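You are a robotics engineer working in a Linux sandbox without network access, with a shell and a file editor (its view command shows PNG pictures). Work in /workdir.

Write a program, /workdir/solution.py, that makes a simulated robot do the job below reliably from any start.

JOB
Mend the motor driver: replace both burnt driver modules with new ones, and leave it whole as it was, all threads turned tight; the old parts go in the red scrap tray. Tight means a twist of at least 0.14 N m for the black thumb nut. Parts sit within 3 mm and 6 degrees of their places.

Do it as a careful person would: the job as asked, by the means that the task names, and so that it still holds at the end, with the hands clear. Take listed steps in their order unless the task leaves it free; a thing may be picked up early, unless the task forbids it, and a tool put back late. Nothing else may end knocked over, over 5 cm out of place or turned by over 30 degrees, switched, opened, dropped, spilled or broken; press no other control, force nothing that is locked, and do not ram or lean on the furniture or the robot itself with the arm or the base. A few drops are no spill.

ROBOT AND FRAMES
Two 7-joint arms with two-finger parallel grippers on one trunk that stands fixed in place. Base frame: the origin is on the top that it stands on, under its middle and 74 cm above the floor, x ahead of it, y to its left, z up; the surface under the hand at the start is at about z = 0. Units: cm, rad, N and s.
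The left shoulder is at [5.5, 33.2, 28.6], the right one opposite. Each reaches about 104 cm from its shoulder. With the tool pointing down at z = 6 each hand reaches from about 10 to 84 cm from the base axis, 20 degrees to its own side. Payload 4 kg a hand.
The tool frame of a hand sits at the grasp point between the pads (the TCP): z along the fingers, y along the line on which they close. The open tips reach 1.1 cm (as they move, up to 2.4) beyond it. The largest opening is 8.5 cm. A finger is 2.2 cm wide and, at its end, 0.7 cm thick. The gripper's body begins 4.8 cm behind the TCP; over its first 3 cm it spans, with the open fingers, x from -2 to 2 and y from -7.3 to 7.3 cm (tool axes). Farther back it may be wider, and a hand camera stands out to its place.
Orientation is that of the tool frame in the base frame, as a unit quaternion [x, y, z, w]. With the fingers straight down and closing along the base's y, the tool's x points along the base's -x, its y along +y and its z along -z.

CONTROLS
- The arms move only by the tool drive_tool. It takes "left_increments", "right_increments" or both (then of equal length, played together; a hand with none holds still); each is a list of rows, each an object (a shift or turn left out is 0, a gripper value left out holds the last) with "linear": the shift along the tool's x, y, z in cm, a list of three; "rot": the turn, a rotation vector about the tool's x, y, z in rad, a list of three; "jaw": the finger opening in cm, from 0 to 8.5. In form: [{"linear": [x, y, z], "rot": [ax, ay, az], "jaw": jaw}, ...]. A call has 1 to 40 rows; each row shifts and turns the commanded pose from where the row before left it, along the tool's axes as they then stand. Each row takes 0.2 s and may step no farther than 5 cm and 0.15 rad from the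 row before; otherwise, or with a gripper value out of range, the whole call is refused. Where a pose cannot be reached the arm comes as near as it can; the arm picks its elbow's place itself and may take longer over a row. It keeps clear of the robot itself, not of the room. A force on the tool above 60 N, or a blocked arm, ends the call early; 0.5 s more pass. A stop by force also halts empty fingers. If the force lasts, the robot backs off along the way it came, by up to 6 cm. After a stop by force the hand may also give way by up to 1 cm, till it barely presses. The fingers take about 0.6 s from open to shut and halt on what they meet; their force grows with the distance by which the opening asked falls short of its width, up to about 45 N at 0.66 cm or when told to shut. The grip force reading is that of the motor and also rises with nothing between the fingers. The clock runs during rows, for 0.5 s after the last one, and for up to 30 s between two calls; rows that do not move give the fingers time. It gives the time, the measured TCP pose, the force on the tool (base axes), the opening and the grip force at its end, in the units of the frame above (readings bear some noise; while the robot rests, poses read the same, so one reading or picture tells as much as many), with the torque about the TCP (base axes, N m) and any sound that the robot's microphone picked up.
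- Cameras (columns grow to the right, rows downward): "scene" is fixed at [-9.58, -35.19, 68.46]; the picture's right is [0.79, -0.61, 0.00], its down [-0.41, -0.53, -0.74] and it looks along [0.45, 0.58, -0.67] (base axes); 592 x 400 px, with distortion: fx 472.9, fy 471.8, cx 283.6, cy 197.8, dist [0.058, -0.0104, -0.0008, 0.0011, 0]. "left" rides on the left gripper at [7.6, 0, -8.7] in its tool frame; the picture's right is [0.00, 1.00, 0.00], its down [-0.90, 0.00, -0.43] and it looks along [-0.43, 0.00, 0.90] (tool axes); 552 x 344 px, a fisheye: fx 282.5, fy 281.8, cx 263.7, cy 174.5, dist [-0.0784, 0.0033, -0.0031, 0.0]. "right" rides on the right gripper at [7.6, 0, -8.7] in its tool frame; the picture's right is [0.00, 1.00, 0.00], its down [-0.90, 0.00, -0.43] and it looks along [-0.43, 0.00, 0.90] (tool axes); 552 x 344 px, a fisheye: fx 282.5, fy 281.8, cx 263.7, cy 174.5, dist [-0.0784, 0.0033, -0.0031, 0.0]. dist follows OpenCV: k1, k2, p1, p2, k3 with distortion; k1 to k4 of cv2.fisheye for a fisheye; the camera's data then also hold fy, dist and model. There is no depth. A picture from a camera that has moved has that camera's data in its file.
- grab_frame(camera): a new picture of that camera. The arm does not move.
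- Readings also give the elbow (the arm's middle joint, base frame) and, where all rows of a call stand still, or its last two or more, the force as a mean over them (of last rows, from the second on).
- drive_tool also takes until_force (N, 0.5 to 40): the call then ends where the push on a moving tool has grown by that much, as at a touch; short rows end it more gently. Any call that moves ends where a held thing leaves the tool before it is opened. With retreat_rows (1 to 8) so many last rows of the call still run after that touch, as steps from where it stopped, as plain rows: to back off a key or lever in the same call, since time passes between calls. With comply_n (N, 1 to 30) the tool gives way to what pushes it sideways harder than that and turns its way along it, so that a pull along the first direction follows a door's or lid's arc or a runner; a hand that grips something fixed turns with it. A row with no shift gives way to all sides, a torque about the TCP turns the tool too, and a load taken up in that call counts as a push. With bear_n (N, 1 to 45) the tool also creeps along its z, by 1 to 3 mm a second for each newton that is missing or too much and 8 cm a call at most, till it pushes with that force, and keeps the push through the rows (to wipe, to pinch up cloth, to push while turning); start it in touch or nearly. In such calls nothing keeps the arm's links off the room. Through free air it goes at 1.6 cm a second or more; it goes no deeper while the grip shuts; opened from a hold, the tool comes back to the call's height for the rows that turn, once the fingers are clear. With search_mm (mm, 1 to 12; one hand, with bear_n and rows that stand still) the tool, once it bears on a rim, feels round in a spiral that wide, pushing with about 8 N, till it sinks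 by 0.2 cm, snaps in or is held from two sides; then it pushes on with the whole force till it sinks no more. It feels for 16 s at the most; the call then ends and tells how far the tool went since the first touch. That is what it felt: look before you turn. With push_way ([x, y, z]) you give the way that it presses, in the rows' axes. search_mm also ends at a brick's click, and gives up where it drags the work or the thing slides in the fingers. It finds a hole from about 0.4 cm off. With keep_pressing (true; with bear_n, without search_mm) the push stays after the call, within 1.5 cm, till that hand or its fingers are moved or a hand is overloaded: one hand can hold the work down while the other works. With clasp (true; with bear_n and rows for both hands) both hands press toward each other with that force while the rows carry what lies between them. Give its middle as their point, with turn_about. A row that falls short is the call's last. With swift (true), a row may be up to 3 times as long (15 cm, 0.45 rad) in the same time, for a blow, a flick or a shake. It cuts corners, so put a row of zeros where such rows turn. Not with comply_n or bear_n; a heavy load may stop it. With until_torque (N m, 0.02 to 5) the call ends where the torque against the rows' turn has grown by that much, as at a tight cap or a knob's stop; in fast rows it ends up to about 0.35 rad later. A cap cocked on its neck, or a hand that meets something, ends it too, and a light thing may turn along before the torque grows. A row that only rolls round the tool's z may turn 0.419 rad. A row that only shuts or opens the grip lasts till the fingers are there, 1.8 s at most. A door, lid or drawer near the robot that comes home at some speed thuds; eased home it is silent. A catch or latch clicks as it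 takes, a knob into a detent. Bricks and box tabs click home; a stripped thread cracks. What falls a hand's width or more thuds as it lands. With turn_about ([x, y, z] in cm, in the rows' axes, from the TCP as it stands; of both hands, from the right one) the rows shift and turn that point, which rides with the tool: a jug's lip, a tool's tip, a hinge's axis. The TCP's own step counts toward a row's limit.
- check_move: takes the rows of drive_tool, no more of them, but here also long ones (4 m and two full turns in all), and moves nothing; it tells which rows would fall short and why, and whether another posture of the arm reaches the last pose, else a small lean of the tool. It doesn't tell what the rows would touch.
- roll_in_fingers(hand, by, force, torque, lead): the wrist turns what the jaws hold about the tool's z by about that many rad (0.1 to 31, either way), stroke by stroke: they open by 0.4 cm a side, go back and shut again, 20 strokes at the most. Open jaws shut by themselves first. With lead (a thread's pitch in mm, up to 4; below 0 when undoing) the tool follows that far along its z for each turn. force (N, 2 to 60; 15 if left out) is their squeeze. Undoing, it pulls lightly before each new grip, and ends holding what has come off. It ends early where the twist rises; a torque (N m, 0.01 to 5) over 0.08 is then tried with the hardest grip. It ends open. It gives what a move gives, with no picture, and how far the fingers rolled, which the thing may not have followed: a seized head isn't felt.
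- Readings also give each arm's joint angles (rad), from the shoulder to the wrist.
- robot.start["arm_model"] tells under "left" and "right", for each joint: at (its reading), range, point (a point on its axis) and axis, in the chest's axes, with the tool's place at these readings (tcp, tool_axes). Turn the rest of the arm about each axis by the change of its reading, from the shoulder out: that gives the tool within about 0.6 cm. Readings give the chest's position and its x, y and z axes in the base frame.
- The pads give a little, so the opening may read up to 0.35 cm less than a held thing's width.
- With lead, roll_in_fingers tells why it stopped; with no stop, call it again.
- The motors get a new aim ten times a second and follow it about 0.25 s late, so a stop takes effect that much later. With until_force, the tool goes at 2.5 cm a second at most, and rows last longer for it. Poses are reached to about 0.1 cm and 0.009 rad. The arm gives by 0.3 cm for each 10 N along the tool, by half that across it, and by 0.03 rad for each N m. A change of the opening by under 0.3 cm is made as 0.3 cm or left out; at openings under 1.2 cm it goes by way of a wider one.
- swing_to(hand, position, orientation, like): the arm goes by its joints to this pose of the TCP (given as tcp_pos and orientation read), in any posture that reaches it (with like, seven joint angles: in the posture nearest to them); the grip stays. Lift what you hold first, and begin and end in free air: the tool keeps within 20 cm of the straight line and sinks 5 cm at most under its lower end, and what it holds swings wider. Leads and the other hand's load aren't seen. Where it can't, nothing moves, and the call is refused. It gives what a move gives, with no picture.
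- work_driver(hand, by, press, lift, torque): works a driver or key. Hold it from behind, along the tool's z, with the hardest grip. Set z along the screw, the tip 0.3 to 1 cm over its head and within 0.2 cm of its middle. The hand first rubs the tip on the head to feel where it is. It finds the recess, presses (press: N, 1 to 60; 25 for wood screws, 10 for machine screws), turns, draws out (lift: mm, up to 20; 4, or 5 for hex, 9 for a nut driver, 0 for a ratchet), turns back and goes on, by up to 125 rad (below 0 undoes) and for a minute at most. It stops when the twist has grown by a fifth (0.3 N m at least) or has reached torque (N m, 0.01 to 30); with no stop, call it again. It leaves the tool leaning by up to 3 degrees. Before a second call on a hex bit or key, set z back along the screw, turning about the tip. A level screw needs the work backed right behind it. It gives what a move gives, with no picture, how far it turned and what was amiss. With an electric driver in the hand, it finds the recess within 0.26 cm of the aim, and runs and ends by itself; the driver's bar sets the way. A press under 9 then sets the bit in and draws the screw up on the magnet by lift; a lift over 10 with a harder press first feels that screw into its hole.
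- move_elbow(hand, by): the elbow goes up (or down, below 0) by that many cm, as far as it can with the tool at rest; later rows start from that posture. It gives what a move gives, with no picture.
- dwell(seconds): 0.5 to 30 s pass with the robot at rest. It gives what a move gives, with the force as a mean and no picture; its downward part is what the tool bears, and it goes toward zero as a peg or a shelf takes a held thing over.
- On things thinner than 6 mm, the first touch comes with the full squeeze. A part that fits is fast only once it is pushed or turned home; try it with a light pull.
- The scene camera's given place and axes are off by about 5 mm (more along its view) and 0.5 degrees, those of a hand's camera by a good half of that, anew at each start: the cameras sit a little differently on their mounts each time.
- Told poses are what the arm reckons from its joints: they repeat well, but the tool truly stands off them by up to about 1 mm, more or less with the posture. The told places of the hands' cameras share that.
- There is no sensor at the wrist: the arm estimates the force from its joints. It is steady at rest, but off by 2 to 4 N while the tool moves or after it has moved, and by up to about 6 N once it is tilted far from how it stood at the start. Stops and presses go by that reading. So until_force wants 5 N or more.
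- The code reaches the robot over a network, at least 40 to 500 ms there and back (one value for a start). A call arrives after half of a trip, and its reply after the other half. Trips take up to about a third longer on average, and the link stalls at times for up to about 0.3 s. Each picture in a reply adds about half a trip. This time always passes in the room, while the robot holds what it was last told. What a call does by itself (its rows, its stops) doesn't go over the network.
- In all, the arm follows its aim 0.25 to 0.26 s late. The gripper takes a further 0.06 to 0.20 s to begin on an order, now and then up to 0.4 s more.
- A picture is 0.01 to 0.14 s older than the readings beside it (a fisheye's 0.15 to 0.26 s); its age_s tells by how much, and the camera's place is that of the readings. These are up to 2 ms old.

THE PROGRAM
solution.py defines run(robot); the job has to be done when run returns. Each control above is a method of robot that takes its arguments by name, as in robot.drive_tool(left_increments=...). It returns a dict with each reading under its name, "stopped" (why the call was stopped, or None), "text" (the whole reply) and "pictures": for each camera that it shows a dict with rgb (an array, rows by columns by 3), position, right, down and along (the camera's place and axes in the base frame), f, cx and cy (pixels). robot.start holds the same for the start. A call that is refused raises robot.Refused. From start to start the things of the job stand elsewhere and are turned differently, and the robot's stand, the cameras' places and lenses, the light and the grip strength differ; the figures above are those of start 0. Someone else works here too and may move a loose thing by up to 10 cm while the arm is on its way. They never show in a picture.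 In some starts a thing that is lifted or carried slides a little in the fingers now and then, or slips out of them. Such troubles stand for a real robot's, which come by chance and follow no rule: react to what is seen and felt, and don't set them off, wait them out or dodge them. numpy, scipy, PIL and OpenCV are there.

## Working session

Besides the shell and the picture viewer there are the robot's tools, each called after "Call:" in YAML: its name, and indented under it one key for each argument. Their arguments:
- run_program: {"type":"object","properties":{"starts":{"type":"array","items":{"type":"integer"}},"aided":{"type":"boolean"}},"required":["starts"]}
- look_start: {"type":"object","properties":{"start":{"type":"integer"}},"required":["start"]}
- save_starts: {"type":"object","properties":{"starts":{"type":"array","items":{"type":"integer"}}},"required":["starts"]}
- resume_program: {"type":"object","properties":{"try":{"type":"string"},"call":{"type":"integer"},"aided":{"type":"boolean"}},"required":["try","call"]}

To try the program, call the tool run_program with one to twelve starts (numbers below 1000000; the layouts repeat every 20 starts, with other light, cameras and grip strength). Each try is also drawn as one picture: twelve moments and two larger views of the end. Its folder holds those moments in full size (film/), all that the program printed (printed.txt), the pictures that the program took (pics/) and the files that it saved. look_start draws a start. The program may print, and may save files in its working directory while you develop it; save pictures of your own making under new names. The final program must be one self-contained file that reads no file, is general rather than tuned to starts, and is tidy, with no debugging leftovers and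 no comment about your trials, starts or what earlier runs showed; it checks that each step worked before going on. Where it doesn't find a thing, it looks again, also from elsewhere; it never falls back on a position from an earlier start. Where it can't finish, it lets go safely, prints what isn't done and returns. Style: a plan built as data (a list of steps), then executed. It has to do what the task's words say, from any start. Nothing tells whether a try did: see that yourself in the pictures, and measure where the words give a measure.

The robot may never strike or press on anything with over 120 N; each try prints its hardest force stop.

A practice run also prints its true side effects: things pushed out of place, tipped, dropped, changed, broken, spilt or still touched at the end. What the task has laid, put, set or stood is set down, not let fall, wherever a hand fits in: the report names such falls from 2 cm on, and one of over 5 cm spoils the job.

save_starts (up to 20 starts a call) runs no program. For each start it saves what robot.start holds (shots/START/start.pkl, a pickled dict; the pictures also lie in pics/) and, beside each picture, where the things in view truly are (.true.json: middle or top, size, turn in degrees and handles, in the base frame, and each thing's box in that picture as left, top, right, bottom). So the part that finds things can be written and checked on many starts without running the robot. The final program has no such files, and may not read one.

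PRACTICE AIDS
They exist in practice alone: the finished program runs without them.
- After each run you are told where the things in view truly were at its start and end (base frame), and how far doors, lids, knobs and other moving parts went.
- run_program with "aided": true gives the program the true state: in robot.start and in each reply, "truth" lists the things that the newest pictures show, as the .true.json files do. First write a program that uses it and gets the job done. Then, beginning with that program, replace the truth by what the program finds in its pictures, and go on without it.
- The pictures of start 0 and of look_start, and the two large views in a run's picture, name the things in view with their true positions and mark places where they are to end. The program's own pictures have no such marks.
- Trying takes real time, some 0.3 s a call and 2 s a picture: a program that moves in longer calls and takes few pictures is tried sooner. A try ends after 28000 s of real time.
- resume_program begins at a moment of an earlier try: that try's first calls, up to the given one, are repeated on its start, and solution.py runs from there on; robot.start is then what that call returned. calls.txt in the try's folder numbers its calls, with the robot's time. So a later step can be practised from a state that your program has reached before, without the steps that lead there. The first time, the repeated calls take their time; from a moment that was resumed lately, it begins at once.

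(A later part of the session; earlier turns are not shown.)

```bash
cd /workdir && for s in 11 3; do echo "=== $s"; grep -v '^   [0-9]' runs/026_start$s/log.txt | cut -c1-200; done
```

```text
=== 11
== 0 find the driver (after call 0)
== 1 clear the way (after call 0)
== 2 measure the driver (after call 14)
mount [ 0.116  0.061 -0.131  0.002  0.005  0.007] [33.465 12.001  7.5  ] -0.022002028539747653 0.8977777777777778
== 3 take off the right nut (after call 24)
guard [33.468 11.984  7.5  ] -0.03366564258724757 0.9453781512605042
nut [40.387 27.008  2.2  ] [40.458 27.027  1.809] 29.552905292846994 0.0 1.1092878688978063 0.019620593511235306
== 4 take off the left nut (after call 54)
guard [33.444 11.946  7.5  ] -0.04494285961631101 0.8748615725359912
nut [36.334 26.966  2.282] [36.36  26.978  1.814] 29.296477023575644 0.0 1.113596893106874 0.021733215298782676
== 5 take off the fan guard (after call 84)
fan guard [33.415 11.924  7.497] 0.7679110569354091 0.0 0.9961240310077519
in hand [0.  0.  1.5] [0.01  0.079 1.48 ] 0.09533436872330046 0.16208130496294995 0.9844961240310077
fan guard [42.84  13.959  1.863] 0.05024468503308223 0.0 1.0
== 6 take off the fan block (after call 101)
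fan block [33.376 11.914  6.547] 0.6606702847961824 0.0 1.0
in hand [0.  0.  1.2] [0.058 0.132 1.899] -0.1292350227555829 0.11460882805729417 1.0
fan block [42.821 14.001  3.026] -0.13815388294187017 0.0 1.0
== 7 take off the heat sink (after call 118)
heat sink [33.407 11.914  5.424] 0.6193503606661923 0.0 0.976878612716763
in hand [0.  0.  0.6] [0.088 0.117 0.618] -0.07879834825486666 0.2562727885580807 0.9421965317919075
heat sink [42.857 14.024  4.827] -0.0331895981315006 0.0 0.976878612716763
== 8 find the burnt modules (after call 135)
pads [200.512  25.932 191.044  26.502]
== 9 scrap the first burnt module (after call 138)
site [33.433 11.95   0.   ] 0.34174868033085926 0.08429937825914528
tray [36.942 -6.517  2.9  ] 0.0 11.3 9.1
tray [36.961 -6.476  2.9  ] 0.0 11.200000000000001 9.1
scrap 5.41
== 10 fit the first new module (after call 178)
site [33.467 12.044  0.   ] 0.8287868820486284 0.07747707457411204
in socket [-0.438 -1.29  -1.3  ] 0.8360687791763503 3.782495428432013
new module [20.286 -1.916  1.149] [20.271 -1.91   1.096] -46.50794995553442 0.0 0.015777452023548078 0.06626765681047825
  grip [0.  0.  2.4] -0.0008058945555417771
  option 2.1 0.0 (0, np.float64(0.0)) [0.  0.  2.4] -0.06276649794006227
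  option 2.1 0.0 (0, np.float64(0.0)) [0.  0.  2.4] -0.03754133518225905
  option 1.26 0.0 (0, np.float64(0.0)) [ 0.2  -0.    2.45] 0.17217208117371638
  option 1.26 0.0 (0, np.float64(0.0)) [-0.2  -0.    2.45] 0.19802685722506408
  option 1.26 0.0 (0, np.float64(0.0)) [0.   0.2  2.45] 0.23444749120500977
  option 1.26 0.0 (0, np.float64(0.0)) [ 0.   -0.2   2.45] 0.06291017923491221
  option 2.8 0.0 (0, np.float64(0.0)) [0.  0.  2.4] -0.0008058945555417771
  option 2.8 0.0 (0, np.float64(0.0)) [0.  0.  2.4] -0.17297281981918114
again [20.225 -1.898  1.08 ] -46.06721626106641 0.1365462589685661
new module [24.025  4.989  2.132] [24.063  4.965  2.155] -90.16188741114303 0.0 1.0745831715812715 0.07029586168981151
  grip [0.   0.   1.45] 0.970132695097262
again [24.021  4.982  2.08 ] -90.459785200546 0.0737783207945508
depth [ 0.174 -0.083  0.4  ]
site [33.554 11.981  0.   ] 0.13577612143804824 0.07593635675337759
in socket [0.042 0.061 0.644] 0.42599767580770065 0.06849158720228433
pressed [-0.091  1.519  6.   ] 0.040000000000000036
site [33.578 11.975  0.   ] 0.03446223218655226 0.08825483241262708
== 11 scrap the second burnt module (after call 242)
site [33.577 11.966  0.   ] 0.0476708669951451 0.0855012128550448
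tray [36.68 -6.33  2.9 ] 0.0 11.100000000000001 9.1
tray [36.962 -6.437  2.9  ] 0.0 11.200000000000001 9.1
scrap 10.52
== 12 fit the second new module (after call 285)
site [33.555 11.953  0.   ] 0.11273818384968173 0.08779415237232341
in socket [ 0.891 -1.105 -1.3  ] 0.4114521719178098 7.31279308926003
new module [ 21.903 -11.39    2.12 ] [ 21.896 -11.378   2.072] -42.7440423440003 0.0 0.9921626891438817 0.06757488773638817
  grip [0.   0.   1.45] 0.999947449197554
again [ 21.847 -11.37    2.08 ] -42.97719533611612 0.4999839461580934
Trouble with "fit the second new module": the new module is no longer where it was
site [33.555 11.913  0.   ] 0.11822698247893008 0.07159711130428295
in socket [ 0.83 -1.02 -1.3 ] 0.16814359232773016 7.018632745988591
new module [ 21.888 -11.395   2.098] [ 21.902 -11.397   2.096] -42.49103448274454 0.0 1.015874011690171 0.0620481498455111
  grip [0.   0.   1.45] 0.9999373551424132
again [ 21.836 -11.348   2.08 ] -42.55720154161974 0.4686338671146045
Trouble with "fit the second new module": the new module is no longer where it was
site [33.546 11.928  0.   ] 0.044379696691294615 0.07395734048667227
in socket [ 0.945 -1.24  -1.3  ] 0.016890466114451472 7.2034194121757045
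new module [ 21.919 -11.393   2.186] [ 21.9   -11.382   2.141] -42.601899214992265 0.0 1.0608250648071738 0.06265179628898315
  grip [0.   0.   1.45] 0.999942180821661
again [ 21.854 -11.371   2.08 ] -42.739082470083375 0.2562441000589222
depth [-0.029  0.002  0.46 ]
site [33.554 11.939  0.   ] -0.04243962068270073 0.07899217635500051
in socket [ 0.052 -0.067  0.42 ] -0.5078167343687636 0.06438586765056167
pressed [-0.081 -4.539  5.99 ] 0.03000000000000025
site [33.535 11.927  0.   ] -0.19757323975131066 0.06932776908768863
== 13 put on the heat sink (after call 359)
heat sink [42.879 14.02   4.867] -0.02266483226974508 0.0 0.976878612716763
in hand [0.  0.  0.6] [-0.013  0.039  0.748] -0.40884794471026825 0.1620811428331412 0.9248554913294798
plate down [0. 0. 0.] 0.0015985187474987228
heat sink [33.518 11.875  5.411] -0.15657864994590348 0.0 0.9826589595375722
== 14 put on the fan block (after call 376)
fan block [42.823 14.011  3.035] -0.1444272043105168 0.0 1.0
in hand [0.  0.  1.2] [-0.118  0.059  1.369] -0.2513232143133652 0.1146083694865507 1.0
plate down [0. 0. 0.] -0.048549458259960154
fan block [33.527 11.867  6.535] -0.1366719801260482 0.0 1.0
== 15 put on the fan guard (after call 393)
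fan guard [42.84  13.963  1.878] 0.05111717752511003 0.0 1.0
in hand [0.  0.  1.5] [-0.07   0.033  1.705] -0.40836342185243796 0.16208065644663394 0.9883720930232558
plate down [0. 0. 0.] -0.015144797734132354
fan guard [33.542 11.85   7.508] -0.27410490653708514 0.0 0.9961240310077519
== 16 screw on the left nut (after call 410)
nut [36.267 26.973  2.235] [36.357 26.978  1.802] 35.67103527660056 0.0 1.10230315918637 0.03092504252800608
  grip [0.   0.   1.75] 0.8349535222350284
again [36.525 27.056  1.9  ] 36.130826699746635 1.8045316302300793
Trouble with "screw on the left nut": the nut is no longer where it was
nut [36.344 26.963  2.317] [36.395 26.967  1.867] 36.347586939768306 0.0 1.1674049702065106 0.028391519627912806
  grip [0.   0.   1.75] 0.8348839528434903
again [36.557 27.076  1.9  ] 14.77759515419937 1.7808024943735796
Trouble with "screw on the left nut": the nut is no longer where it was
nut [36.351 26.99   2.32 ] [36.366 26.974  1.857] 7.032263119706774 0.0 1.1565846426129074 0.021107506141359554
  grip [0.   0.   1.75] 0.8325696561952355
again [36.382 26.988  1.9  ] -4.646557590783681 0.117021318553131
guard [33.531 11.832  7.5  ] -0.2216398105586097 0.9422222222222222
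nut down [0. 0. 0.] 8.700000000000001
twists [-0.03  0.02  0.15  0.12  0.16  0.05  0.15  0.14  0.08  0.11] 0.095 1.88
twists [0.3  0.27 0.31 0.3  0.4  0.27 0.41 0.35 0.28 0.42] 0.33100000000000007 2.04
== 17 screw on the right nut (after call 503)
nut [40.425 27.019  2.176] [40.495 27.01   1.846] 1.8497860616694894 0.0 1.1461748295897398 0.027084351329531183
  grip [0.   0.   1.75] 0.8324586140023025
again [40.642 27.108  1.9  ] 20.83020430071955 1.6234852117348126
Trouble with "screw on the right nut": the nut is no longer where it was
nut [40.383 26.966  2.23 ] [40.49  26.993  1.87 ] -1.70425443601539 0.0 1.1697341705709459 0.023012129538365518
  grip [0.   0.   1.75] 0.8333100583064857
again [40.645 27.117  1.9  ] 32.27422642605755 1.6285418197715553
Trouble with "screw on the right nut": the nut is no longer where it was
nut [40.407 26.988  2.218] [40.496 26.989  1.869] 5.924852693624142 0.0 1.169287958398695 0.022664799883228684
  grip [0.   0.   1.75] 0.8330217411336845
again [40.498 27.008  1.9  ] 37.06136096177365 0.11504722634385052
guard [33.52  12.078  7.5  ] -0.14933199509966041 0.9022222222222223
nut down [0. 0. 0.] 8.66
twists [-0.03 -0.06  0.07  0.12  0.04  0.06  0.15  0.12  0.1   0.1 ] 0.06699999999999999 2.04
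twists [ 0.31  0.3   0.17 -0.05 -0.12  0.04 -0.08  0.06  0.37  0.31] 0.131 1.92
twists [ 0.32  0.2   0.11  0.13 -0.05 -0.06 -0.01  0.   -0.03  0.05] 0.066 1.92
twists [ 0.18  0.17  0.08  0.    0.   -0.11 -0.04 -0.17 -0.24 -0.24] -0.037 1.92
twists [ 0.26  0.36  0.27  0.15  0.1   0.12  0.12 -0.03  0.02  0.1 ] 0.14700000000000002 1.96
twists [ 0.34  0.32  0.39  0.39  0.29  0.22  0.07 -0.07 -0.07 -0.2 ] 0.16799999999999998 1.92
Trouble with "screw on the right nut": the nut did not get tight
twists [0.58 0.42 0.33 0.35 0.19 0.23 0.1  0.11 0.09 0.  ] 0.24 1.96
== 18 withdraw (after call 669)
ALL DONE
=== 3
== 0 find the driver (after call 0)
== 1 clear the way (after call 0)
== 2 measure the driver (after call 9)
mount [-0.022 -0.052  0.28  -0.006 -0.001 -0.004] [28.452 17.041  7.5  ] -0.008856595872974079 0.8311111111111111
== 3 take off the right nut (after call 19)
guard [28.481 17.047  7.5  ] -0.013902157439649284 0.9411764705882353
nut [35.469 32.146  2.235] [35.492 32.164  1.835] 25.031515222302886 0.0 1.1352335225527432 0.011943542143399698
== 4 take off the left nut (after call 49)
guard [28.509 16.954  7.5  ] 0.411645009340018 0.8471760797342193
nut [31.538 32.12   2.351] [31.55  32.151  1.852] 35.996585198026246 0.0 1.151812635964951 0.021593775330760227
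== 5 take off the fan guard (after call 79)
fan guard [28.515 17.06   7.495] 0.3527311074308185 0.0 0.9922480620155039
in hand [0.  0.  1.5] [0.092 0.027 1.46 ] 0.31041727511069234 0.2562725322091138 0.9844961240310077
fan guard [37.846 19.076  1.853] -0.1365397305048743 0.0 1.0
== 6 take off the fan block (after call 96)
fan block [28.511 16.996  6.574] 0.34003883685885355 0.0 1.0
in hand [0.  0.  1.2] [0.014 0.035 1.195] 0.38095058356663625 0.0 1.0
fan block [37.864 19.009  3.066] -0.10511456354679506 0.0 1.0
== 7 take off the heat sink (after call 113)
heat sink [28.573 17.048  5.378] 0.4076993152419311 0.0 0.9595375722543352
in hand [0.  0.  0.6] [-0.005  0.044  0.658] 0.3823310844602607 0.16208065644663394 0.9877300613496932
heat sink [37.867 19.062  4.806] -0.1539134520007802 0.0 0.976878612716763
== 8 find the burnt modules (after call 130)
pads [209.742  26.86  195.707  27.129]
== 9 scrap the first burnt module (after call 133)
site [28.515 17.077  0.   ] 0.2619953938240036 0.06199949077871123
tray [30.456  1.891  2.9  ] -89.99999999990999 11.3 9.3
tray [30.506  1.891  2.9  ] -89.99999999990999 11.200000000000001 9.3
scrap 5.13
== 10 fit the first new module (after call 174)
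site [28.599 17.1    0.   ] 0.628641154162321 0.07272442088329407
in socket [-0.315 -1.15  -1.3  ] 0.5269032942922335 2.568542776682285
new module [19.147  3.297  2.085] [19.178  3.282  2.117] -79.34735095250616 0.0 1.0368069505173498 0.06579502633659098
  grip [0.3  0.   1.45] 0.8264815656492457
again [19.142  3.258  2.08 ] -79.33789054951627 0.10533364129131537
depth [-0.039 -0.19   0.49 ]
site [28.569 16.975  0.   ] 0.2956376627413501 0.07009129258732427
in socket [0.028 0.091 0.681] 0.39292900919581525 0.06750314454882722
pressed [-0.021  1.465  5.96 ] 0.0
site [28.575 16.953  0.   ] 0.2978735664007028 0.06655081442056983
== 11 scrap the second burnt module (after call 219)
site [28.571 16.959  0.   ] 0.33212813582314693 0.06867600857968227
tray [30.69  1.81  2.9 ] -89.99999999990999 11.699998474121095 9.599998474121094
tray [30.466  1.872  2.9  ] -89.99999999990999 11.3 9.3
scrap 10.13
== 12 fit the second new module (after call 264)
site [28.604 16.951  0.   ] 0.46053637283231086 0.0747469442147609
in socket [ 0.895 -1.094 -1.3  ] 0.42479500681516624 5.214540760681025
new module [ 18.969 -12.239   1.166] [ 18.967 -12.235   1.136] -139.90848351707976 0.0 0.056020127549055054 0.0783441661984083
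  grip [0.   0.   1.45] 0.9519597010819663
again [ 18.935 -12.246   1.08 ] -139.22749498170197 0.06433832306530637
depth [-0.14   0.179  0.47 ]
site [28.574 17.08   0.   ] 0.431253464356794 0.07906241325496263
in socket [-0.129  0.034  0.777] -0.29715420959999816 0.05395590047075816
pressed [-0.039 -4.63   5.99 ] 0.03000000000000025
site [28.567 17.111  0.   ] 0.23119903207073808 0.07042362784363931
== 13 put on the heat sink (after call 303)
heat sink [37.878 19.077  4.842] -0.14951550581399614 0.0 0.976878612716763
in hand [0.  0.  0.6] [-0.015 -0.044  0.66 ] 0.3353954744957072 0.1620811428331412 0.9631901840490797
plate down [0. 0. 0.] 0.010192855192206807
heat sink [28.615 17.11   5.378] 0.06808230231680482 0.0 0.9595375722543352
== 14 put on the fan block (after call 320)
fan block [37.914 18.978  3.056] -0.1682539481227843 0.0 1.0
in hand [0.  0.  1.2] [-0.062 -0.027  1.364] 0.33793064746141627 0.11460836948655073 1.0
plate down [0. 0. 0.] -0.03432749390304313
fan block [28.614 17.038  6.573] -0.14966158474643057 0.0 1.0
== 15 put on the fan guard (after call 337)
fan guard [37.893 19.059  1.899] -0.1316479941177753 0.0 1.0
in hand [0.  0.  1.5] [-0.066 -0.068  1.984] -0.18654158632880105 0.0 0.9883720930232558
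plate down [0. 0. 0.] -0.02364895641143505
fan guard [28.611 17.056  7.507] -0.09462176921087988 0.0 0.9922480620155039
== 16 screw on the left nut (after call 354)
nut [31.658 32.107  2.399] [31.578 32.124  1.912] -12.98399562546165 0.0 1.2117045935729145 0.019718667700467145
  grip [0.   0.   1.75] 0.8344260958253655
again [31.694 32.179  1.9  ] -23.59449283616648 1.9944384584162962
Trouble with "screw on the left nut": the nut is no longer where it was
nut [31.516 32.153  2.259] [31.569 32.144  1.832] 21.267725638659332 0.0 1.1319682569751235 0.017130127781196876
  grip [0.   0.   1.75] 0.8322738965860942
again [31.598 32.149  1.9  ] 4.145828553752925 0.20081585182112846
guard [28.588 17.031  7.5  ] -0.0866601807716991 0.9244444444444444
nut down [0. 0. 0.] 8.66
twists [-0.04  0.   -0.12 -0.09 -0.07 -0.12 -0.02 -0.1  -0.07 -0.03] -0.06600000000000002 1.89
twists [-0.07 -0.16 -0.18 -0.16 -0.14  0.07  0.03 -0.06  0.16  0.12] -0.03899999999999999 1.89
twists [0.25 0.19 0.27 0.34 0.14 0.46 0.45 0.48 0.41 0.17] 0.316 2.0
== 17 screw on the right nut (after call 450)
nut [35.468 32.138  2.178] [35.507 32.17   1.832] 19.17091776017277 0.0 1.1318345778494903 0.014313194644683724
  grip [0.   0.   1.75] 0.8327890525334164
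again [35.605 32.227  1.9  ] 26.98037118160439 0.5345118020768785
Trouble with "screw on the right nut": the nut is no longer where it was
nut [35.433 32.132  2.238] [35.494 32.194  1.843] 23.52873888805408 0.0 1.1428509600468701 0.013420120159748639
  grip [0.   0.   1.75] 0.833738079068577
again [35.611 32.226  1.9  ] 22.51294265599221 1.1441573351312946
Trouble with "screw on the right nut": the nut is no longer where it was
nut [35.406 32.186  2.196] [35.5   32.181  1.855] 43.94450436928911 0.0 1.154562001500036 0.01848692833329879
  grip [0.   0.   1.75] 0.8351725479607816
again [35.649 32.289  1.9  ] 22.877140545339586 1.5270729277130544
Trouble with "screw on the right nut": the nut is no longer where it was
nut [35.453 32.14   2.254] [35.521 32.19   1.866] 34.57563447105806 0.0 1.1657782760715194 0.016729724571927892
  grip [0.   0.   1.75] 0.835148067479879
again [35.707 32.276  1.9  ] 34.13423257115843 1.583863010458316
Trouble with "screw on the right nut": the nut is no longer where it was
FAILED 17 screw on the right nut
```

```bash
cd /workdir && for s in 0 16 9; do echo "=== $s"; grep -v '^   [0-9]' runs/026_start$s/log.txt | cut -c1-170 | sed -n '/== 10/,$p'; done
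```

```text
=== 0
== 10 fit the first new module (after call 176)
site [33.517 17.014  0.   ] 1.0010297101074608 0.09823355508193066
in socket [-0.344 -1.197 -1.3  ] 0.04619701459419407 3.5715913139549507
new module [28.72  -0.677  2.153] [28.708 -0.701  2.126] 178.10257244111293 0.0 1.0459855080891354 0.07575172212217213
  grip [0.   0.   1.45] 0.9964592628810478
again [28.644 -0.718  2.08 ] 178.47170218278276 0.06970261228321506
depth [ 0.089 -0.054  0.24 ]
site [33.527 17.078  0.   ] 0.5600477934669328 0.07698978929586861
in socket [0.018 0.083 0.532] 0.007161271324147142 0.07424906500571984
pressed [-0.082  1.462  5.99 ] 0.03000000000000025
site [33.542 17.034  0.   ] 0.4585149908542027 0.08325135887472712
== 11 scrap the second burnt module (after call 221)
site [33.538 17.038  0.   ] 0.4990605394885924 0.07848582520392643
tray [36.78 -1.27  2.9 ] 0.0 11.399998474121094 9.299998474121095
tray [36.958 -1.554  2.9  ] 0.0 11.200000000000001 9.1
scrap 10.58
== 12 fit the second new module (after call 264)
site [33.558 17.012  0.   ] 0.770413729397545 0.08484201383481638
in socket [ 0.859 -1.105 -1.3  ] 0.7642953254171374 7.217723185352638
new module [ 25.302 -12.852   0.579] [ 25.31  -12.859   0.542] 87.03145472540312 179.99999999981998 -0.0077693755099851325 0.07576674248880495
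  option 2.1 179.99999999981998 (0, 0) [0.  0.  1.9] 0.46036264708399494
  option 2.1 -179.99999999981998 (0, 0) [0.  0.  1.9] 0.352830969632039
  option 1.26 179.99999999981998 (0, 0) [-0.2  0.   1.9] 0.04866661854135164
  option 1.26 -179.99999999981998 (0, 0) [0.2 0.  1.9] -0.05916730140675649
  option 1.26 -180.0 (0, 0) [0.  0.2 1.9] 0.044095215019268046
  option 1.26 -180.0 (0, 0) [ 0.  -0.2  1.9] -0.0454616300848673
  option 2.8 -180.0 (0, 0) [0.  0.  1.9] 0.45594236161625623
  option 2.8 -180.0 (0, 0) [0.  0.  1.9] 0.36608325687775956
again [ 25.316 -12.849   0.55 ] 86.44520164789655 0.10088152504989004
new module [24.126  9.11   1.503] [24.105  9.817  1.461] -0.1729985083596087 0.0 0.3805168083622763 0.4309602200014356
new module [34.957 18.345  6.121] [34.928 18.402  5.926] -87.5011715772549 0.0 4.845519254613065 0.9477367669770479
new module [34.975 15.885  6.08 ] [34.956 15.928  5.952] -86.5805110323351 0.0 4.871801590077707 0.9342161519656782
new module [36.005 16.128  8.223] [35.939 16.28   7.964] -126.62954839163285 0.0 6.884357522698178 1.3537828403040737
new module [34.658 19.264  6.221] [34.629 19.301  6.056] -84.2410527411101 0.0 4.975522626397074 0.9329847886652033
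new module [34.681 18.705  6.172] [34.62  18.759  5.978] -85.81762584110308 0.0 4.898476794327431 0.9302317132643165
new module [34.675 16.285  6.156] [34.639 16.329  5.984] -94.07385418965453 0.0 4.904449461993938 0.9366096973119968
new module [35.445 16.801  8.26 ] [35.427 16.895  8.034] -125.8586076778719 0.0 6.954212378242826 1.3663368564611518
Trouble with "fit the second new module": the new module was not found
site [33.561 17.036  0.   ] 0.62614945155801 0.07347192453159329
in socket [ 0.964 -1.219 -1.3  ] -0.37387124461992993 7.186431950670923
new module [24.493  9.149  2.538] [24.105  9.888  1.544] 1.33053149469701 179.99999999981998 0.9942096314433043 0.058250779404955065
  option 2.1 179.99999999981998 (-42, 60) [0.3  0.   2.45] -0.16859604041970488
  option 2.1 -179.99999999981998 (0, 0) [0.  0.  1.9] 0.40786278338484855
  option 1.26 179.99999999981998 (-42, 60) [-0.383  0.     3.124] -0.0052461362846312485
  option 1.26 -179.99999999981998 (0, 0) [0.2 0.  1.9] -0.004429316805199104
  option 1.26 -180.0 (0, 0) [0.  0.2 1.9] -0.1133401147194871
  option 1.26 -180.0 (0, 0) [ 0.  -0.2  1.9] 0.057962281886939415
  option 2.8 -180.0 (0, 0) [0.  0.  1.9] 0.29755162589718964
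  option 2.8 -180.0 (0, 0) [0.  0.  1.9] 0.46978755479043743
again [24.105 10.135  1.55 ] 0.0523655528224781 0.23447866692248848
Trouble with "fit the second new module": the grip missed
site [33.552 17.027  0.   ] 0.7139982068169097 0.07286099641947569
in socket [ 0.865 -1.074 -1.3  ] 0.1212591071821921 5.840574259840807
new module [24.113 10.142  1.614] [24.065 10.155  1.522] 0.41873670999407825 179.99999999981998 0.9723189779641715 0.05308362879567513
  option 2.1 179.99999999981998 (-42, 60) [ 0.3  -0.    2.45] -0.16872587524194113
  option 2.1 -179.99999999981998 (0, 0) [0.  0.  1.9] 0.4096521335228218
  option 1.26 179.99999999981998 (-42, 60) [-0.383  0.     3.124] -0.005375930295307917
  option 1.26 -179.99999999981998 (0, 0) [0.2 0.  1.9] -0.0026405467750981113
  option 1.26 -180.0 (0, 0) [0.  0.2 1.9] -0.11632501611874793
  option 1.26 -180.0 (0, 0) [ 0.  -0.2  1.9] 0.058159675808050454
  option 2.8 -180.0 (0, 0) [0.  0.  1.9] 0.2945454235378146
  option 2.8 -180.0 (0, 0) [0.  0.  1.9] 0.469978233282626
again [24.067 10.477  1.55 ] 0.13631225777091485 0.19720874864212182
Trouble with "fit the second new module": the grip missed
site [33.541 17.     0.   ] 0.6868776749483397 0.07534338952472362
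in socket [ 1.059 -1.35  -1.3  ] 0.8444948231523627 7.177914795360477
new module [24.072 10.466  1.489] [24.047 10.474  1.453] 179.8661134383743 179.99999999981998 0.9031974924894349 0.054452126599460825
  option 2.1 179.99999999981998 (0, 0) [0.  0.  1.9] 0.41114901937888165
  option 2.1 -179.99999999981998 (-42, 60) [0.3  0.   2.45] -0.16882173913790757
  option 1.26 179.99999999981998 (0, 0) [-0.2  0.   1.9] -8.539290361914836e-05
  option 1.26 -179.99999999981998 (-42, 60) [-0.086 -0.     2.856] -0.005513882480122966
  option 1.26 -180.0 (0, 0) [0.  0.2 1.9] 0.05840092256360209
  option 1.26 -180.0 (0, 0) [ 0.  -0.2  1.9] -0.12071093118251827
  option 2.8 -180.0 (0, 0) [0.  0.  1.9] 0.47011962445003075
  option 2.8 -180.0 (0, 0) [0.  0.  1.9] 0.2919762152612281
again [24.07  10.674  1.55 ] 179.7272118229314 0.19470811156450332
Trouble with "fit the second new module": the grip missed
FAILED 12 fit the second new module
=== 16
== 10 fit the first new module (after call 172)
site [33.753 11.968  0.   ] 0.6002667092233674 0.06965596202317059
in socket [-0.377 -1.152 -1.3  ] 0.1527946789116258 2.747553131362177
new module [21.716 -5.367  2.097] [21.695 -5.351  2.026] 177.5680439908342 0.0 0.9456183394709254 0.10558359415582942
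  grip [0.   0.   1.45] 0.9921077501075763
again [21.697 -5.363  2.08 ] 177.6326926032985 0.08301725101541146
depth [-0.067  0.132  0.44 ]
site [33.713 12.06   0.   ] 0.36690490978674106 0.07442422061389847
in socket [0.049 0.12  0.79 ] 0.11126051899953647 0.06254282279566946
pressed [-0.113  1.481  6.03 ] 0.07000000000000028
site [33.72  12.045  0.   ] 0.1718203025124305 0.08326465890507063
== 11 scrap the second burnt module (after call 217)
site [33.721 12.045  0.   ] 0.17189232007814964 0.08281600617074338
tray [37.01 -6.64  2.9 ] 0.0 11.199998474121095 9.199998474121093
tray [37.06  -6.546  2.9  ] 0.0 11.3 9.3
scrap 10.34
== 12 fit the second new module (after call 260)
site [33.757 11.979  0.   ] 0.5667780273686759 0.0754701995297445
in socket [ 0.917 -1.268 -1.3  ] 1.0774826037545895 6.65566775301803
new module [ 22.206 -17.675   0.476] [ 21.83  -17.51    0.429] 74.45074215748159 179.99999999981998 -0.12111933277441567 0.07090037885432585
  option 2.1 179.99999999981998 (0, 0) [0.  0.  1.9] 0.46257147215817873
  option 2.1 -179.99999999981998 (0, 0) [0.  0.  1.9] 0.34474188734197175
  option 1.26 179.99999999981998 (0, 0) [-0.2  0.   1.9] 0.050850403007902174
  option 1.26 -179.99999999981998 (0, 0) [0.2 0.  1.9] -0.06719596093325228
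  option 1.26 -180.0 (0, 0) [0.  0.2 1.9] 0.041171799381338386
  option 1.26 -180.0 (0, 0) [ 0.  -0.2  1.9] -0.03817648672744736
  option 2.8 -180.0 (0, 0) [0.  0.  1.9] 0.45300127020813613
  option 2.8 -180.0 (0, 0) [0.  0.  1.9] 0.37343616812700525
again [ 21.828 -17.502   0.55 ] 73.67967375165986 0.0758101091616728
new module [23.976  5.871  0.232] [24.286  5.166  1.17 ] 178.35238025641027 179.99999999981998 0.6203359612028959 0.19544006614161563
  option 2.1 179.99999999981998 (0, 0) [0.  0.  2.3] -0.07079424554294109
  option 2.1 -179.99999999981998 (-42, 60) [0.6  0.   2.45] -2.0604913765078448
  option 1.26 179.99999999981998 (0, 0) [-0.2  0.   2.3] -0.07030385884464793
  option 1.26 -179.99999999981998 (-42, 60) [ 0.514 -0.     2.806] -0.06526747636807594
  option 1.26 -180.0 (0, 0) [0.  0.2 2.3] -0.0018478384119800747
  option 1.26 -180.0 (0, 0) [ 0.  -0.2  2.3] -0.1610388653100525
  option 2.8 -180.0 (0, 0) [0.  0.  2.3] -0.0019280663438797144
  option 2.8 -180.0 (0, 0) [0.  0.  2.3] -0.16029881861934553
again [24.425  5.837  1.17 ] -178.51917206309716 0.18268267682304767
Trouble with "fit the second new module": the new module is no longer where it was
site [33.712 12.055  0.   ] 0.7060352961612707 0.07913279090392551
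in socket [ 0.796 -1.124 -1.3  ] 0.17607900397304033 7.109469287327286
new module [23.964  4.959  0.251] [24.373  4.964  1.448] 0.04578157379058375 179.99999999981998 0.8977672215347314 0.05841841936648594
  option 2.1 179.99999999981998 (-42, 60) [0.3  0.   2.45] -0.1682856515860079
  option 2.1 -179.99999999981998 (0, 0) [0.  0.  1.9] 0.3972045166370074
  option 1.26 179.99999999981998 (-42, 60) [-0.383  0.     3.124] -0.00494112045832562
  option 1.26 -179.99999999981998 (0, 0) [0.2 0.  1.9] -0.015048824369156666
  option 1.26 -180.0 (0, 0) [0.  0.2 1.9] -0.09692586727074398
  option 1.26 -180.0 (0, 0) [ 0.  -0.2  1.9] 0.05636007791061929
  option 2.8 -180.0 (0, 0) [0.  0.  1.9] 0.3141273370418344
  option 2.8 -180.0 (0, 0) [0.  0.  1.9] 0.46821336446336187
again [24.396  5.054  1.55 ] 0.1007969864594037 0.2426017333522622
Trouble with "fit the second new module": the grip missed
site [33.721 12.051  0.   ] 0.47250645754385207 0.07367593626565343
in socket [ 0.935 -1.235 -1.3  ] 0.305676990317789 5.983292067263812
new module [24.81   4.337  2.577] [24.408  5.119  1.467] 2.2116906897586373 179.99999999981998 0.9165156981713976 0.07156075189928549
  option 2.1 179.99999999981998 (-42, 60) [0.3  0.   2.45] -0.16800898492532912
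  option 2.1 -179.99999999981998 (0, 0) [0.  0.  1.9] 0.3947069531758591
  option 1.26 179.99999999981998 (-42, 60) [-0.383  0.     3.124] -0.004665591960337942
  option 1.26 -179.99999999981998 (0, 0) [0.2 0.  1.9] -0.017547955330939773
  option 1.26 -180.0 (0, 0) [0.  0.2 1.9] -0.09334854260512124
  option 1.26 -180.0 (0, 0) [ 0.  -0.2  1.9] 0.05588666960343684
  option 2.8 -180.0 (0, 0) [0.  0.  1.9] 0.3177222925728657
  option 2.8 -180.0 (0, 0) [0.  0.  1.9] 0.4677468829510343
again [24.427  5.227  1.55 ] 0.8959794339282647 0.24646497459655808
Trouble with "fit the second new module": the grip missed
site [33.702 12.021  0.   ] 0.5949436855709691 0.10743260054949537
in socket [ 0.809 -1.129 -1.3  ] -0.5841536965737301 6.7312317847718175
new module [24.897  4.531  2.507] [24.475  5.262  1.451] 0.46853967166000376 179.99999999981998 0.900777538291209 0.06915508241498314
  option 2.1 179.99999999981998 (-42, 60) [0.3  0.   2.45] -0.16828105682076552
  option 2.1 -179.99999999981998 (0, 0) [0.  0.  1.9] 0.3974865418520936
  option 1.26 179.99999999981998 (-42, 60) [-0.383  0.     3.124] -0.004935769701031276
  option 1.26 -179.99999999981998 (0, 0) [0.2 0.  1.9] -0.014768616235769423
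  option 1.26 -180.0 (0, 0) [0.  0.2 1.9] -0.09733344562409463
  option 1.26 -180.0 (0, 0) [ 0.  -0.2  1.9] 0.05641103940190281
  option 2.8 -180.0 (0, 0) [0.  0.  1.9] 0.31371480639054816
  option 2.8 -180.0 (0, 0) [0.  0.  1.9] 0.46826388634354715
again [24.485  5.325  1.55 ] 0.23523455000763488 0.20373780577370615
Trouble with "fit the second new module": the grip missed
FAILED 12 fit the second new module
=== 9
== 10 fit the first new module (after call 180)
site [28.522  1.996  0.   ] 0.8578511123803734 0.06758607694414676
in socket [-0.284 -1.066 -1.3  ] 0.14854452406959828 3.49214225480483
new module [ 13.318 -15.002   1.086] [ 13.346 -15.008   1.108] -75.74782212028671 0.0 0.027521001078240515 0.061206947454621255
  grip [0.   0.   1.45] 0.9978984457685866
again [ 13.304 -15.046   1.08 ] -76.19840694287758 0.11796057950918122
depth [-0.02   0.104  0.4  ]
site [28.494  2.046  0.   ] 0.5949841526994687 0.06914169205327453
in socket [-0.018  0.068  0.647] -0.006688482127827931 0.061397563492557004
pressed [-0.079  1.444  5.94 ] -0.019999999999999574
site [28.472  2.035  0.   ] 0.5442979914945675 0.08008484193503293
== 11 scrap the second burnt module (after call 225)
site [28.484  2.03   0.   ] 0.5130218985591407 0.07775163880339316
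tray [ 32.36 -16.35   2.9 ] 0.0 11.4 9.3
tray [ 31.983 -16.542   2.9  ] 0.0 11.200000000000001 9.3
scrap 10.03
== 12 fit the second new module (after call 267)
site [28.469  1.965  0.   ] 0.3724212046624782 0.09465082700612018
in socket [ 0.887 -1.042 -1.294] 0.42755240076803963 7.738401378714479
swing refused [ 17.833 -28.403  11.6  ] [ 1.571  0.937  0.449  1.05  -0.381  1.23  -0.025]
Trouble with "fit the second new module": the left hand was stopped on its way to [ 18. -28.  12.]
site [28.439  1.957  0.   ] 0.29149200576510176 0.12751625588232185
in socket [ 0.945 -1.13  -1.3  ] -0.15952980539964887 5.970808553207756
swing refused [ 17.859 -28.407  11.6  ] [ 1.571  0.937  0.449  1.049 -0.381  1.23  -0.025]
Trouble with "fit the second new module": the left hand was stopped on its way to [ 18. -28.  12.]
site [28.453  1.998  0.   ] 0.21224294180046094 0.08045565595799316
in socket [ 1.013 -1.195 -1.3  ] -0.1072768884955764 6.062677952224266
swing refused [ 17.814 -28.403  11.6  ] [ 1.572  0.937  0.45   1.05  -0.381  1.23  -0.025]
Trouble with "fit the second new module": the left hand was stopped on its way to [ 18. -28.  12.]
site [28.447  1.92   0.   ] 0.2128830098406837 0.07359869454633959
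in socket [ 0.944 -1.108 -1.3  ] 0.20415070380926895 5.701336097153925
swing refused [ 17.811 -28.427  11.6  ] [ 1.571  0.938  0.449  1.048 -0.381  1.23  -0.025]
Trouble with "fit the second new module": the left hand was stopped on its way to [ 18. -28.  12.]
FAILED 12 fit the second new module
```

```bash
cd /workdir && for s in 12 2; do echo "=== $s"; grep -v '^   [0-9]' runs/026_start$s/log.txt | cut -c1-170 | head -30; done; echo === 17;  grep -v '^   [0-9]' runs/026_start17/log.txt | cut -c1-170 | sed -n '/== 10/,$p'
```

```text
=== 12
== 0 find the driver (after call 0)
== 1 clear the way (after call 0)
== 2 measure the driver (after call 12)
mount [ 0.233  0.147 -0.679 -0.004 -0.007  0.001] [33.481 12.04   7.5  ] -0.13966876877706746 0.8933333333333333
== 3 take off the right nut (after call 22)
guard [33.515 12.062  7.5  ] -0.15396491429237932 0.8781512605042017
nut [40.541 27.083  2.143] [40.484 27.03   1.804] 25.7793894851151 0.0 1.1039454313413137 0.053224662256589284
== 4 take off the left nut (after call 104)
guard [33.452 12.04   7.5  ] -0.07722293811077831 0.8748615725359912
nut [37.88   4.311  1.551] [37.505  4.555  0.307] -3.099661705041717 0.0 -0.3928786267668293 1.4214185884317128
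nut [38.295 19.121  1.477] [37.959 19.247  1.258] 49.54878083849954 0.0 0.5580445738591698 1.021049176450665
nut [41.413 17.406  9.345] [40.908 17.458  9.378] 26.327080472418768 0.0 8.678110960997913 0.8357567021574815
Trouble with "take off the left nut": the nut was not found
nut [38.3   19.034  1.481] [37.884 18.746  2.528] 55.70801871696792 0.0 1.8279831824530337 0.5993935936195847
nut [41.524 17.566  9.441] [41.002 17.686  9.386] -1.7987189031253203 0.0 8.685790548701167 0.8581645164053067
Trouble with "take off the left nut": the nut was not found
Trouble with "take off the left nut": the nut was not found
nut [38.003 19.387  0.748] [37.861 19.18   1.269] 23.958950257291857 0.0 0.5689996033570064 0.9702425579514223
nut [41.447 17.95   9.298] [40.965 17.933  9.359] 15.384236864118808 0.0 8.65869128429713 0.814173621926565
Trouble with "take off the left nut": the nut was not found
FAILED 4 take off the left nut
=== 2
== 0 find the driver (after call 0)
== 1 clear the way (after call 0)
== 2 measure the driver (after call 7)
mount [ 0.127 -0.052 -0.499 -0.005  0.001  0.004] [33.358  7.098  7.5  ] 0.053330780364189825 0.8977777777777778
== 3 take off the right nut (after call 16)
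guard [33.425  7.114  7.5  ] 0.0319921701829362 0.9537815126050421
nut [40.099 22.173  1.174] [40.255 22.216  1.821] 2.6771949585908947 0.0 1.1212651976953971 0.06782610370356862
== 4 take off the left nut (after call 46)
guard [33.378  7.102  7.5  ] 0.07789271305046058 0.8748615725359912
nut [41.566 13.994  9.058] [41.136 13.991  9.179] 6.583897715270921 0.0 8.479145609376399 0.8399456871581906
Trouble with "take off the left nut": the nut was not found
nut [37.631 -0.071  0.397] [37.458  0.157 -0.553] 62.774296995094005 0.0 -1.2531809179742925 1.1863424453036764
nut [38.017 14.291  1.182] [37.523 14.036  2.321] 56.26272646720454 0.0 1.6209755814988682 0.5710707176307496
nut [41.299 12.652  9.201] [40.784 12.681  9.266] 9.478034464628731 0.0 8.565528749592552 0.814549098377357
nut [37.654  0.     0.233] [37.205  0.181 -0.257] 36.41416884791068 0.0 -0.9566309157572769 0.8686996227965663
nut [38.094 14.292  1.385] [37.529 14.167  2.177] -29.60277334330049 0.0 1.476998897817529 0.5829328789007115
nut [41.55  14.003  9.101] [41.135 13.961  9.272] 44.34420108034401 0.0 8.572299503961661 0.816571658344353
nut [ 27.852 -13.594   6.673] [ 27.815 -13.649   6.372] -7.918496016047164 0.0 5.672032095426722 1.416848500130065
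Trouble with "take off the left nut": the nut was not found
nut [37.671 -0.111  0.622] [37.633  0.108 -0.087] 32.779652818299944 0.0 -0.7868184769973067 1.1378278239389672
nut [38.043 14.251  1.323] [37.57  13.944  2.5  ] 19.144401479574185 0.0 1.8000382802024388 0.5649050159974415
nut [41.274 12.645  9.118] [40.776 12.675  9.232] 29.925256412251365 0.0 8.531529695250164 0.8085802931920264
nut [39.675  0.276  5.837] [39.199  0.327  6.216] 34.61046081747389 0.0 5.5157416855124515 0.7534673955535663
Trouble with "take off the left nut": the nut was not found
nut [37.365  0.068 -0.261] [37.267  0.273 -1.057] 27.24753135328658 0.0 -1.7567758257052861 1.0411600312895466
nut [38.199 13.893  1.713] [37.928 13.883  1.741] 2.6837659468490203 0.0 1.0412880255400898 1.0411645054092515
nut [41.301 12.362  9.456] [40.755 12.579  9.341] 30.271081850414756 0.0 8.641282041267292 0.8220214643045923
swing refused [ 11.192 -30.612  11.6  ] [ 1.664  0.968  0.441  0.976 -0.377  1.266 -1.285]
Trouble with "take off the left nut": the left hand was stopped on its way to [ 11. -31.  12.]
FAILED 4 take off the left nut
=== 17
== 10 fit the first new module (after call 177)
site [33.718 17.087  0.   ] 0.2654440928863583 0.09145076220842938
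in socket [-0.274 -1.125 -1.3  ] 0.6590599518841046 3.0879508878905595
new module [20.346  7.478  1.189] [20.087  7.501  1.007] 89.55853766991333 41.99999999995801 0.004123290964453741 0.11469804162272453
  option 2.1 -41.999999999958014 (0, np.float64(-41.999999999958014)) [0.45 0.   1.65] 0.5310682821129052
  option 2.1 41.99999999995801 (0, np.float64(41.99999999995801)) [-0.45  0.    1.65] 0.3710250615609385
  option 1.26 -41.999999999958014 (0, np.float64(-41.999999999958014)) [ 0.383 -0.     2.226] 0.27208143166520327
  option 1.26 41.99999999995801 (0, np.float64(41.99999999995801)) [-0.383 -0.     2.226] 0.11535736204842459
again [20.015  7.501  1.003] 89.45314954037545 0.18287175547291376
new module [24.381 10.1    2.064] [24.396 10.064  2.143] -0.7029421731917534 0.0 1.0634406863508532 0.09508624226912538
  grip [0.   0.   1.45] 0.9994909116453206
again [24.332 10.073  2.08 ] -0.6513399247721691 0.08738978754802657
depth [-0.011 -0.147  0.41 ]
site [33.698 16.952  0.   ] 0.05565243589540623 0.08467928491360963
in socket [0.054 0.209 1.035] -0.20368056983157642 0.07149092728906045
pressed [-0.107  1.468  6.01 ] 0.04999999999999982
site [33.715 16.943  0.   ] -0.07192737605111496 0.0860248437727068
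== 11 scrap the second burnt module (after call 244)
site [33.717 16.942  0.   ] -0.03872890433534324 0.08713620108531885
tray [37.18 -1.63  2.9 ] 0.0 11.099998474121094 9.099998474121094
tray [37.039 -1.497  2.9  ] 0.0 11.3 9.3
scrap 9.96
== 12 fit the second new module (after call 286)
site [33.726 16.926  0.   ] 0.25664484231996515 0.08695135733190008
in socket [ 0.808 -1.035 -1.3  ] 0.4198590046819904 5.251489510100641
new module [20.44  -3.003  1.088] [20.183 -2.91   0.866] -102.68386883069554 41.99999999995802 -0.13712414233563475 0.2180484696306026
  option 2.1 41.99999999995803 (0, np.float64(41.99999999995803)) [-0.45  0.    1.65] 0.3829897354592886
  option 2.1 -41.99999999995803 (0, np.float64(-41.99999999995803)) [ 0.45 -0.    1.65] 0.5295647536110547
  option 1.26 41.99999999995803 (0, np.float64(41.99999999995803)) [-0.086 -0.     2.494] 0.1257844041777615
  option 1.26 -41.99999999995803 (0, np.float64(-41.99999999995803)) [0.086 0.    2.494] 0.27068717033807826
again [20.188 -2.917  1.003] -101.56510895972276 0.3585243567532732
new module [24.319 10.126  2.037] [24.369 10.067  2.123] 179.6268004087993 0.0 1.0433448573486588 0.09547796782735954
  grip [0.   0.   1.45] 0.9994517844257826
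again [24.321 10.041  2.08 ] 179.5792761112221 0.09355181983434932
depth [-0.106  0.204  0.41 ]
site [33.701 17.101  0.   ] 0.011476428631534308 0.08582226977513842
in socket [-0.182  0.152  0.96 ] -0.3135189985326017 0.05374317694122351
pressed [-0.102 -4.531  6.01 ] 0.04999999999999982
site [33.72  17.088  0.   ] -0.013972337411531045 0.08139490454194985
== 13 put on the heat sink (after call 345)
heat sink [43.073 19.079  4.85 ] -0.09678978336094507 0.0 0.9826589595375722
in hand [0.  0.  0.6] [ 0.011 -0.033  0.672] -0.22785635772363586 0.16208065644663394 0.8786127167630058
plate down [0. 0. 0.] 0.017657397069764436
heat sink [33.76  17.104  5.411] -0.20460326433384285 0.0 0.9653179190751445
== 14 put on the fan block (after call 362)
fan block [43.055 18.97   3.118] -0.44154381501257317 0.0 1.0
in hand [0.  0.  1.2] [-0.014 -0.049  1.353] 0.0675347409608213 0.0 1.0
plate down [0. 0. 0.] -0.05341896938593749
fan block [33.713 17.093  6.626] -0.009262548783492067 0.0 1.0
== 15 put on the fan guard (after call 379)
fan guard [43.085 19.021  1.941] -0.47648688196050987 0.0 1.0
in hand [0.  0.  1.5] [ 0.038 -0.037  1.622] -0.09354376652814551 0.11460871341409226 0.9883720930232558
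plate down [0. 0. 0.] -0.0018249437803135038
fan guard [33.729 17.122  7.556] -0.18752981930458112 0.0 0.9922480620155039
== 16 screw on the left nut (after call 396)
nut [36.535 32.353  1.63 ] [36.655 32.141  1.81 ] 27.175725569777715 0.0 1.1098165853796322 0.06319446811709592
  grip [0.   0.   1.75] 0.8345694582945162
again [36.714 32.191  1.9  ] 10.207252016799018 2.23798426325407
Trouble with "screw on the left nut": the nut is no longer where it was
nut [36.77  32.1    1.736] [36.641 32.156  1.806] 51.98001771252762 0.0 1.105660026608831 0.05845654704491162
  grip [0.   0.   1.75] 0.8341234432791215
again [36.779 32.17   1.9  ] 31.805459852905116 1.5916064111363186
Trouble with "screw on the left nut": the nut is no longer where it was
nut [36.64  32.267  1.547] [36.658 32.137  1.837] -17.77298729769865 0.0 1.1365788554486849 0.06076867946448132
  grip [0.   0.   1.75] 0.8345778415514455
again [36.742 32.187  1.9  ] 2.380178077708649 1.9618486146047418
Trouble with "screw on the left nut": the nut is no longer where it was
nut [38.457 24.318  1.364] [37.842 24.122  2.235] 54.8639120064599 0.0 1.5351770493318688 0.5589048779905441
nut [41.723 22.842  8.992] [41.244 22.794  9.15 ] 41.30346118006377 0.0 8.449949837015554 0.8722306898021813
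Trouble with "screw on the left nut": the nut was not found
FAILED 16 screw on the left nut
```

```bash
cd /workdir && cat dev/mont.py tmp/lib.py; grep -n 'picture\|==' runs/026_start12/log.txt | sed -n 1,30p; ls runs/026_start12 | head -50; grep -B3 -A3 'again' runs/026_start17/log.txt | tail -30 | cut -c1-200
```

```text
import sys, pickle, cv2, numpy as np
out, scale, cols = sys.argv[1], float(sys.argv[2]), int(sys.argv[3])
ims=[]
for f in sys.argv[4:]:
    crop=None
    if '@' in f:
        f,c=f.split('@'); crop=list(map(int,c.split(',')))
    im = pickle.load(open(f,'rb'))['rgb'][:,:,::-1] if f.endswith('.pkl') else cv2.imread(f)
    if crop: im=im[crop[1]:crop[3],crop[0]:crop[2]]
    im=cv2.resize(np.ascontiguousarray(im),None,fx=scale,fy=scale,interpolation=cv2.INTER_CUBIC)
    cv2.putText(im,'/'.join(f.split('/')[-2:])[-34:],(4,14),cv2.FONT_HERSHEY_SIMPLEX,0.45,(0,255,255),1)
    ims.append(im)
H=max(i.shape[0] for i in ims); W=max(i.shape[1] for i in ims)
ims=[np.pad(i,((0,H-i.shape[0]),(0,W-i.shape[1]),(0,0))) for i in ims]
while len(ims)%cols: ims.append(np.zeros_like(ims[0]))
cv2.imwrite(out,np.vstack([np.hstack(ims[i:i+cols]) for i in range(0,len(ims),cols)]))
import pickle,json,sys,glob,os
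exec(''.join(open(f).read() for f in sorted(glob.glob('/workdir/src/[a-g]_*.py'))))
np.set_printoptions(suppress=True,precision=3,linewidth=200)
def L(f): return pickle.load(open(f,'rb'))
def T(p,n): return [t for t in p['truth'] if n in t['name'] and 'centre' in t]
1:== 0 find the driver (after call 0)
2:== 1 clear the way (after call 0)
15:== 2 measure the driver (after call 12)
18:   15 picture left
20:   17 picture left
22:   19 picture left
25:   22 picture left
27:== 3 take off the right nut (after call 22)
29:   24 picture left
47:   41 picture left
56:   50 picture left
58:   52 picture left
62:   56 picture left
67:   61 picture left
70:   64 picture left
72:   66 picture left
74:   68 picture left
76:   70 picture left
78:   72 picture left
80:   74 picture left
82:   76 picture left
85:   79 picture left
88:   82 picture left
93:   87 picture left
96:   90 picture left
99:   93 picture left
101:   95 picture left
104:   98 picture left
108:   102 picture left
110:   104 picture left
calls.txt
film
film.png
log.txt
p015.pkl
p017.pkl
p019.pkl
p022.pkl
p024.pkl
p041.pkl
p050.pkl
p052.pkl
p056.pkl
p061.pkl
p064.pkl
p066.pkl
p068.pkl
p070.pkl
p072.pkl
p074.pkl
p076.pkl
p079.pkl
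p082.pkl
p087.pkl
p090.pkl
p093.pkl
p095.pkl
p098.pkl
p102.pkl
p104.pkl
p106.pkl
p123.pkl
p132.pkl
p134.pkl
p138.pkl
p141.pkl
p143.pkl
p145.pkl
p147.pkl
p150.pkl
p153.pkl
p155.pkl
p157.pkl
p159.pkl
p161.pkl
p164.pkl
p168.pkl
p170.pkl
p173.pkl
p175.pkl
   331 picture left
   332 l drive 5 rows  {'until_force': 6} -> [33.73, 12.42, 5.53] F [0.4, -0.9, 2.5] w 2.75 q7 -1.79 el [20. 16. 64.] t 827.1   
   333 l drive 2 rows  {'bear_n': 15, 'search_mm': 3} -> [33.64, 12.63, 4.94] F [-0.3, -0.2, 4.3] w 2.75 q7 -1.74 el [21. 17. 64.] t 836.5   stopped in row 2 (left hand): it sank and bears again, or i
depth [-0.106  0.204  0.41 ]
   334 l drive 1 rows {'jaw': 3.8}  -> [33.65, 12.63, 4.94] F [0.6, -0.2, 3.6] w 3.84 q7 -1.74 el [21. 17. 64.] t 837.7   
   335 l drive 3 rows   -> [33.65, 12.64, 11.94] F [1.9, 0.0, 1.9] w 3.84 q7 -1.87 el [15. 20. 67.] t 839.2   
--
   404 l drive 1 rows {'jaw': 2.7}  -> [36.69, 32.14, 11.59] F [0.9, -0.2, 2.9] w 2.69 q7 0.06 el [20. 23. 67.] t 967.7   
   405 l drive 2 rows   -> [36.63, 32.2, 8.15] F [1.2, 0.9, 1.9] w 2.69 q7 0.18 el [23. 22. 66.] t 968.9   
   406 picture left
again [36.714 32.191  1.9  ] 10.207252016799018 2.23798426325407
Trouble with "screw on the left nut": the nut is no longer where it was
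   407 l drive 1 rows   -> [36.63, 32.2, 8.18] F [1.2, 0.9, 1.6] w 2.69 q7 0.18 el [23. 22. 66.] t 970.8   
   408 l drive 2 rows   -> [36.68, 32.06, 13.03] F [0.8, 0.3, 2.3] w 2.69 q7 0.00 el [18. 23. 68.] t 972.0   
--
   417 l drive 1 rows {'jaw': 2.7}  -> [36.64, 32.21, 11.56] F [0.4, -1.3, 1.4] w 2.72 q7 -0.38 el [20. 23. 67.] t 993.0   
   418 l drive 2 rows   -> [36.61, 32.19, 8.12] F [1.1, 0.2, 2.1] w 2.72 q7 -0.26 el [23. 22. 66.] t 994.3   
   419 picture left
again [36.779 32.17   1.9  ] 31.805459852905116 1.5916064111363186
Trouble with "screw on the left nut": the nut is no longer where it was
   420 l drive 1 rows   -> [36.62, 32.19, 8.14] F [1.1, 0.3, 2.2] w 2.72 q7 -0.26 el [23. 22. 66.] t 996.2   
   421 l drive 2 rows   -> [36.7, 32.15, 12.97] F [1.9, -0.5, 2.6] w 2.72 q7 -0.43 el [18. 23. 68.] t 997.5   
--
   430 l drive 1 rows {'jaw': 2.7}  -> [36.69, 32.15, 11.58] F [1.6, -1.2, 1.7] w 2.69 q7 0.06 el [20. 23. 67.] t 1018.0   
   431 l drive 2 rows   -> [36.61, 32.18, 8.16] F [-0.3, 0.6, 0.9] w 2.69 q7 0.17 el [23. 22. 66.] t 1019.2   
   432 picture left
again [36.742 32.187  1.9  ] 2.380178077708649 1.9618486146047418
Trouble with "screw on the left nut": the nut is no longer where it was
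   433 l drive 1 rows   -> [36.63, 32.16, 8.2] F [-0.5, 0.7, 1.2] w 2.69 q7 0.18 el [23. 22. 66.] t 1021.0   
   434 l drive 2 rows   -> [36.71, 32.15, 13.02] F [0.7, -0.6, 0.5] w 2.69 q7 0.01 el [18. 23. 68.] t 1022.3   
```

```bash
cd /workdir && r=runs/026_start; python3 dev/mont.py tmp/m.png 1 3 ${r}12/p050.pkl ${r}12/p052.pkl ${r}12/p132.pkl ${r}12/p134.pkl ${r}17/p406.pkl ${r}17/p419.pkl $(ls ${r}2/p*.pkl | sed -n '10,12p')
```

```text
(no output)
```

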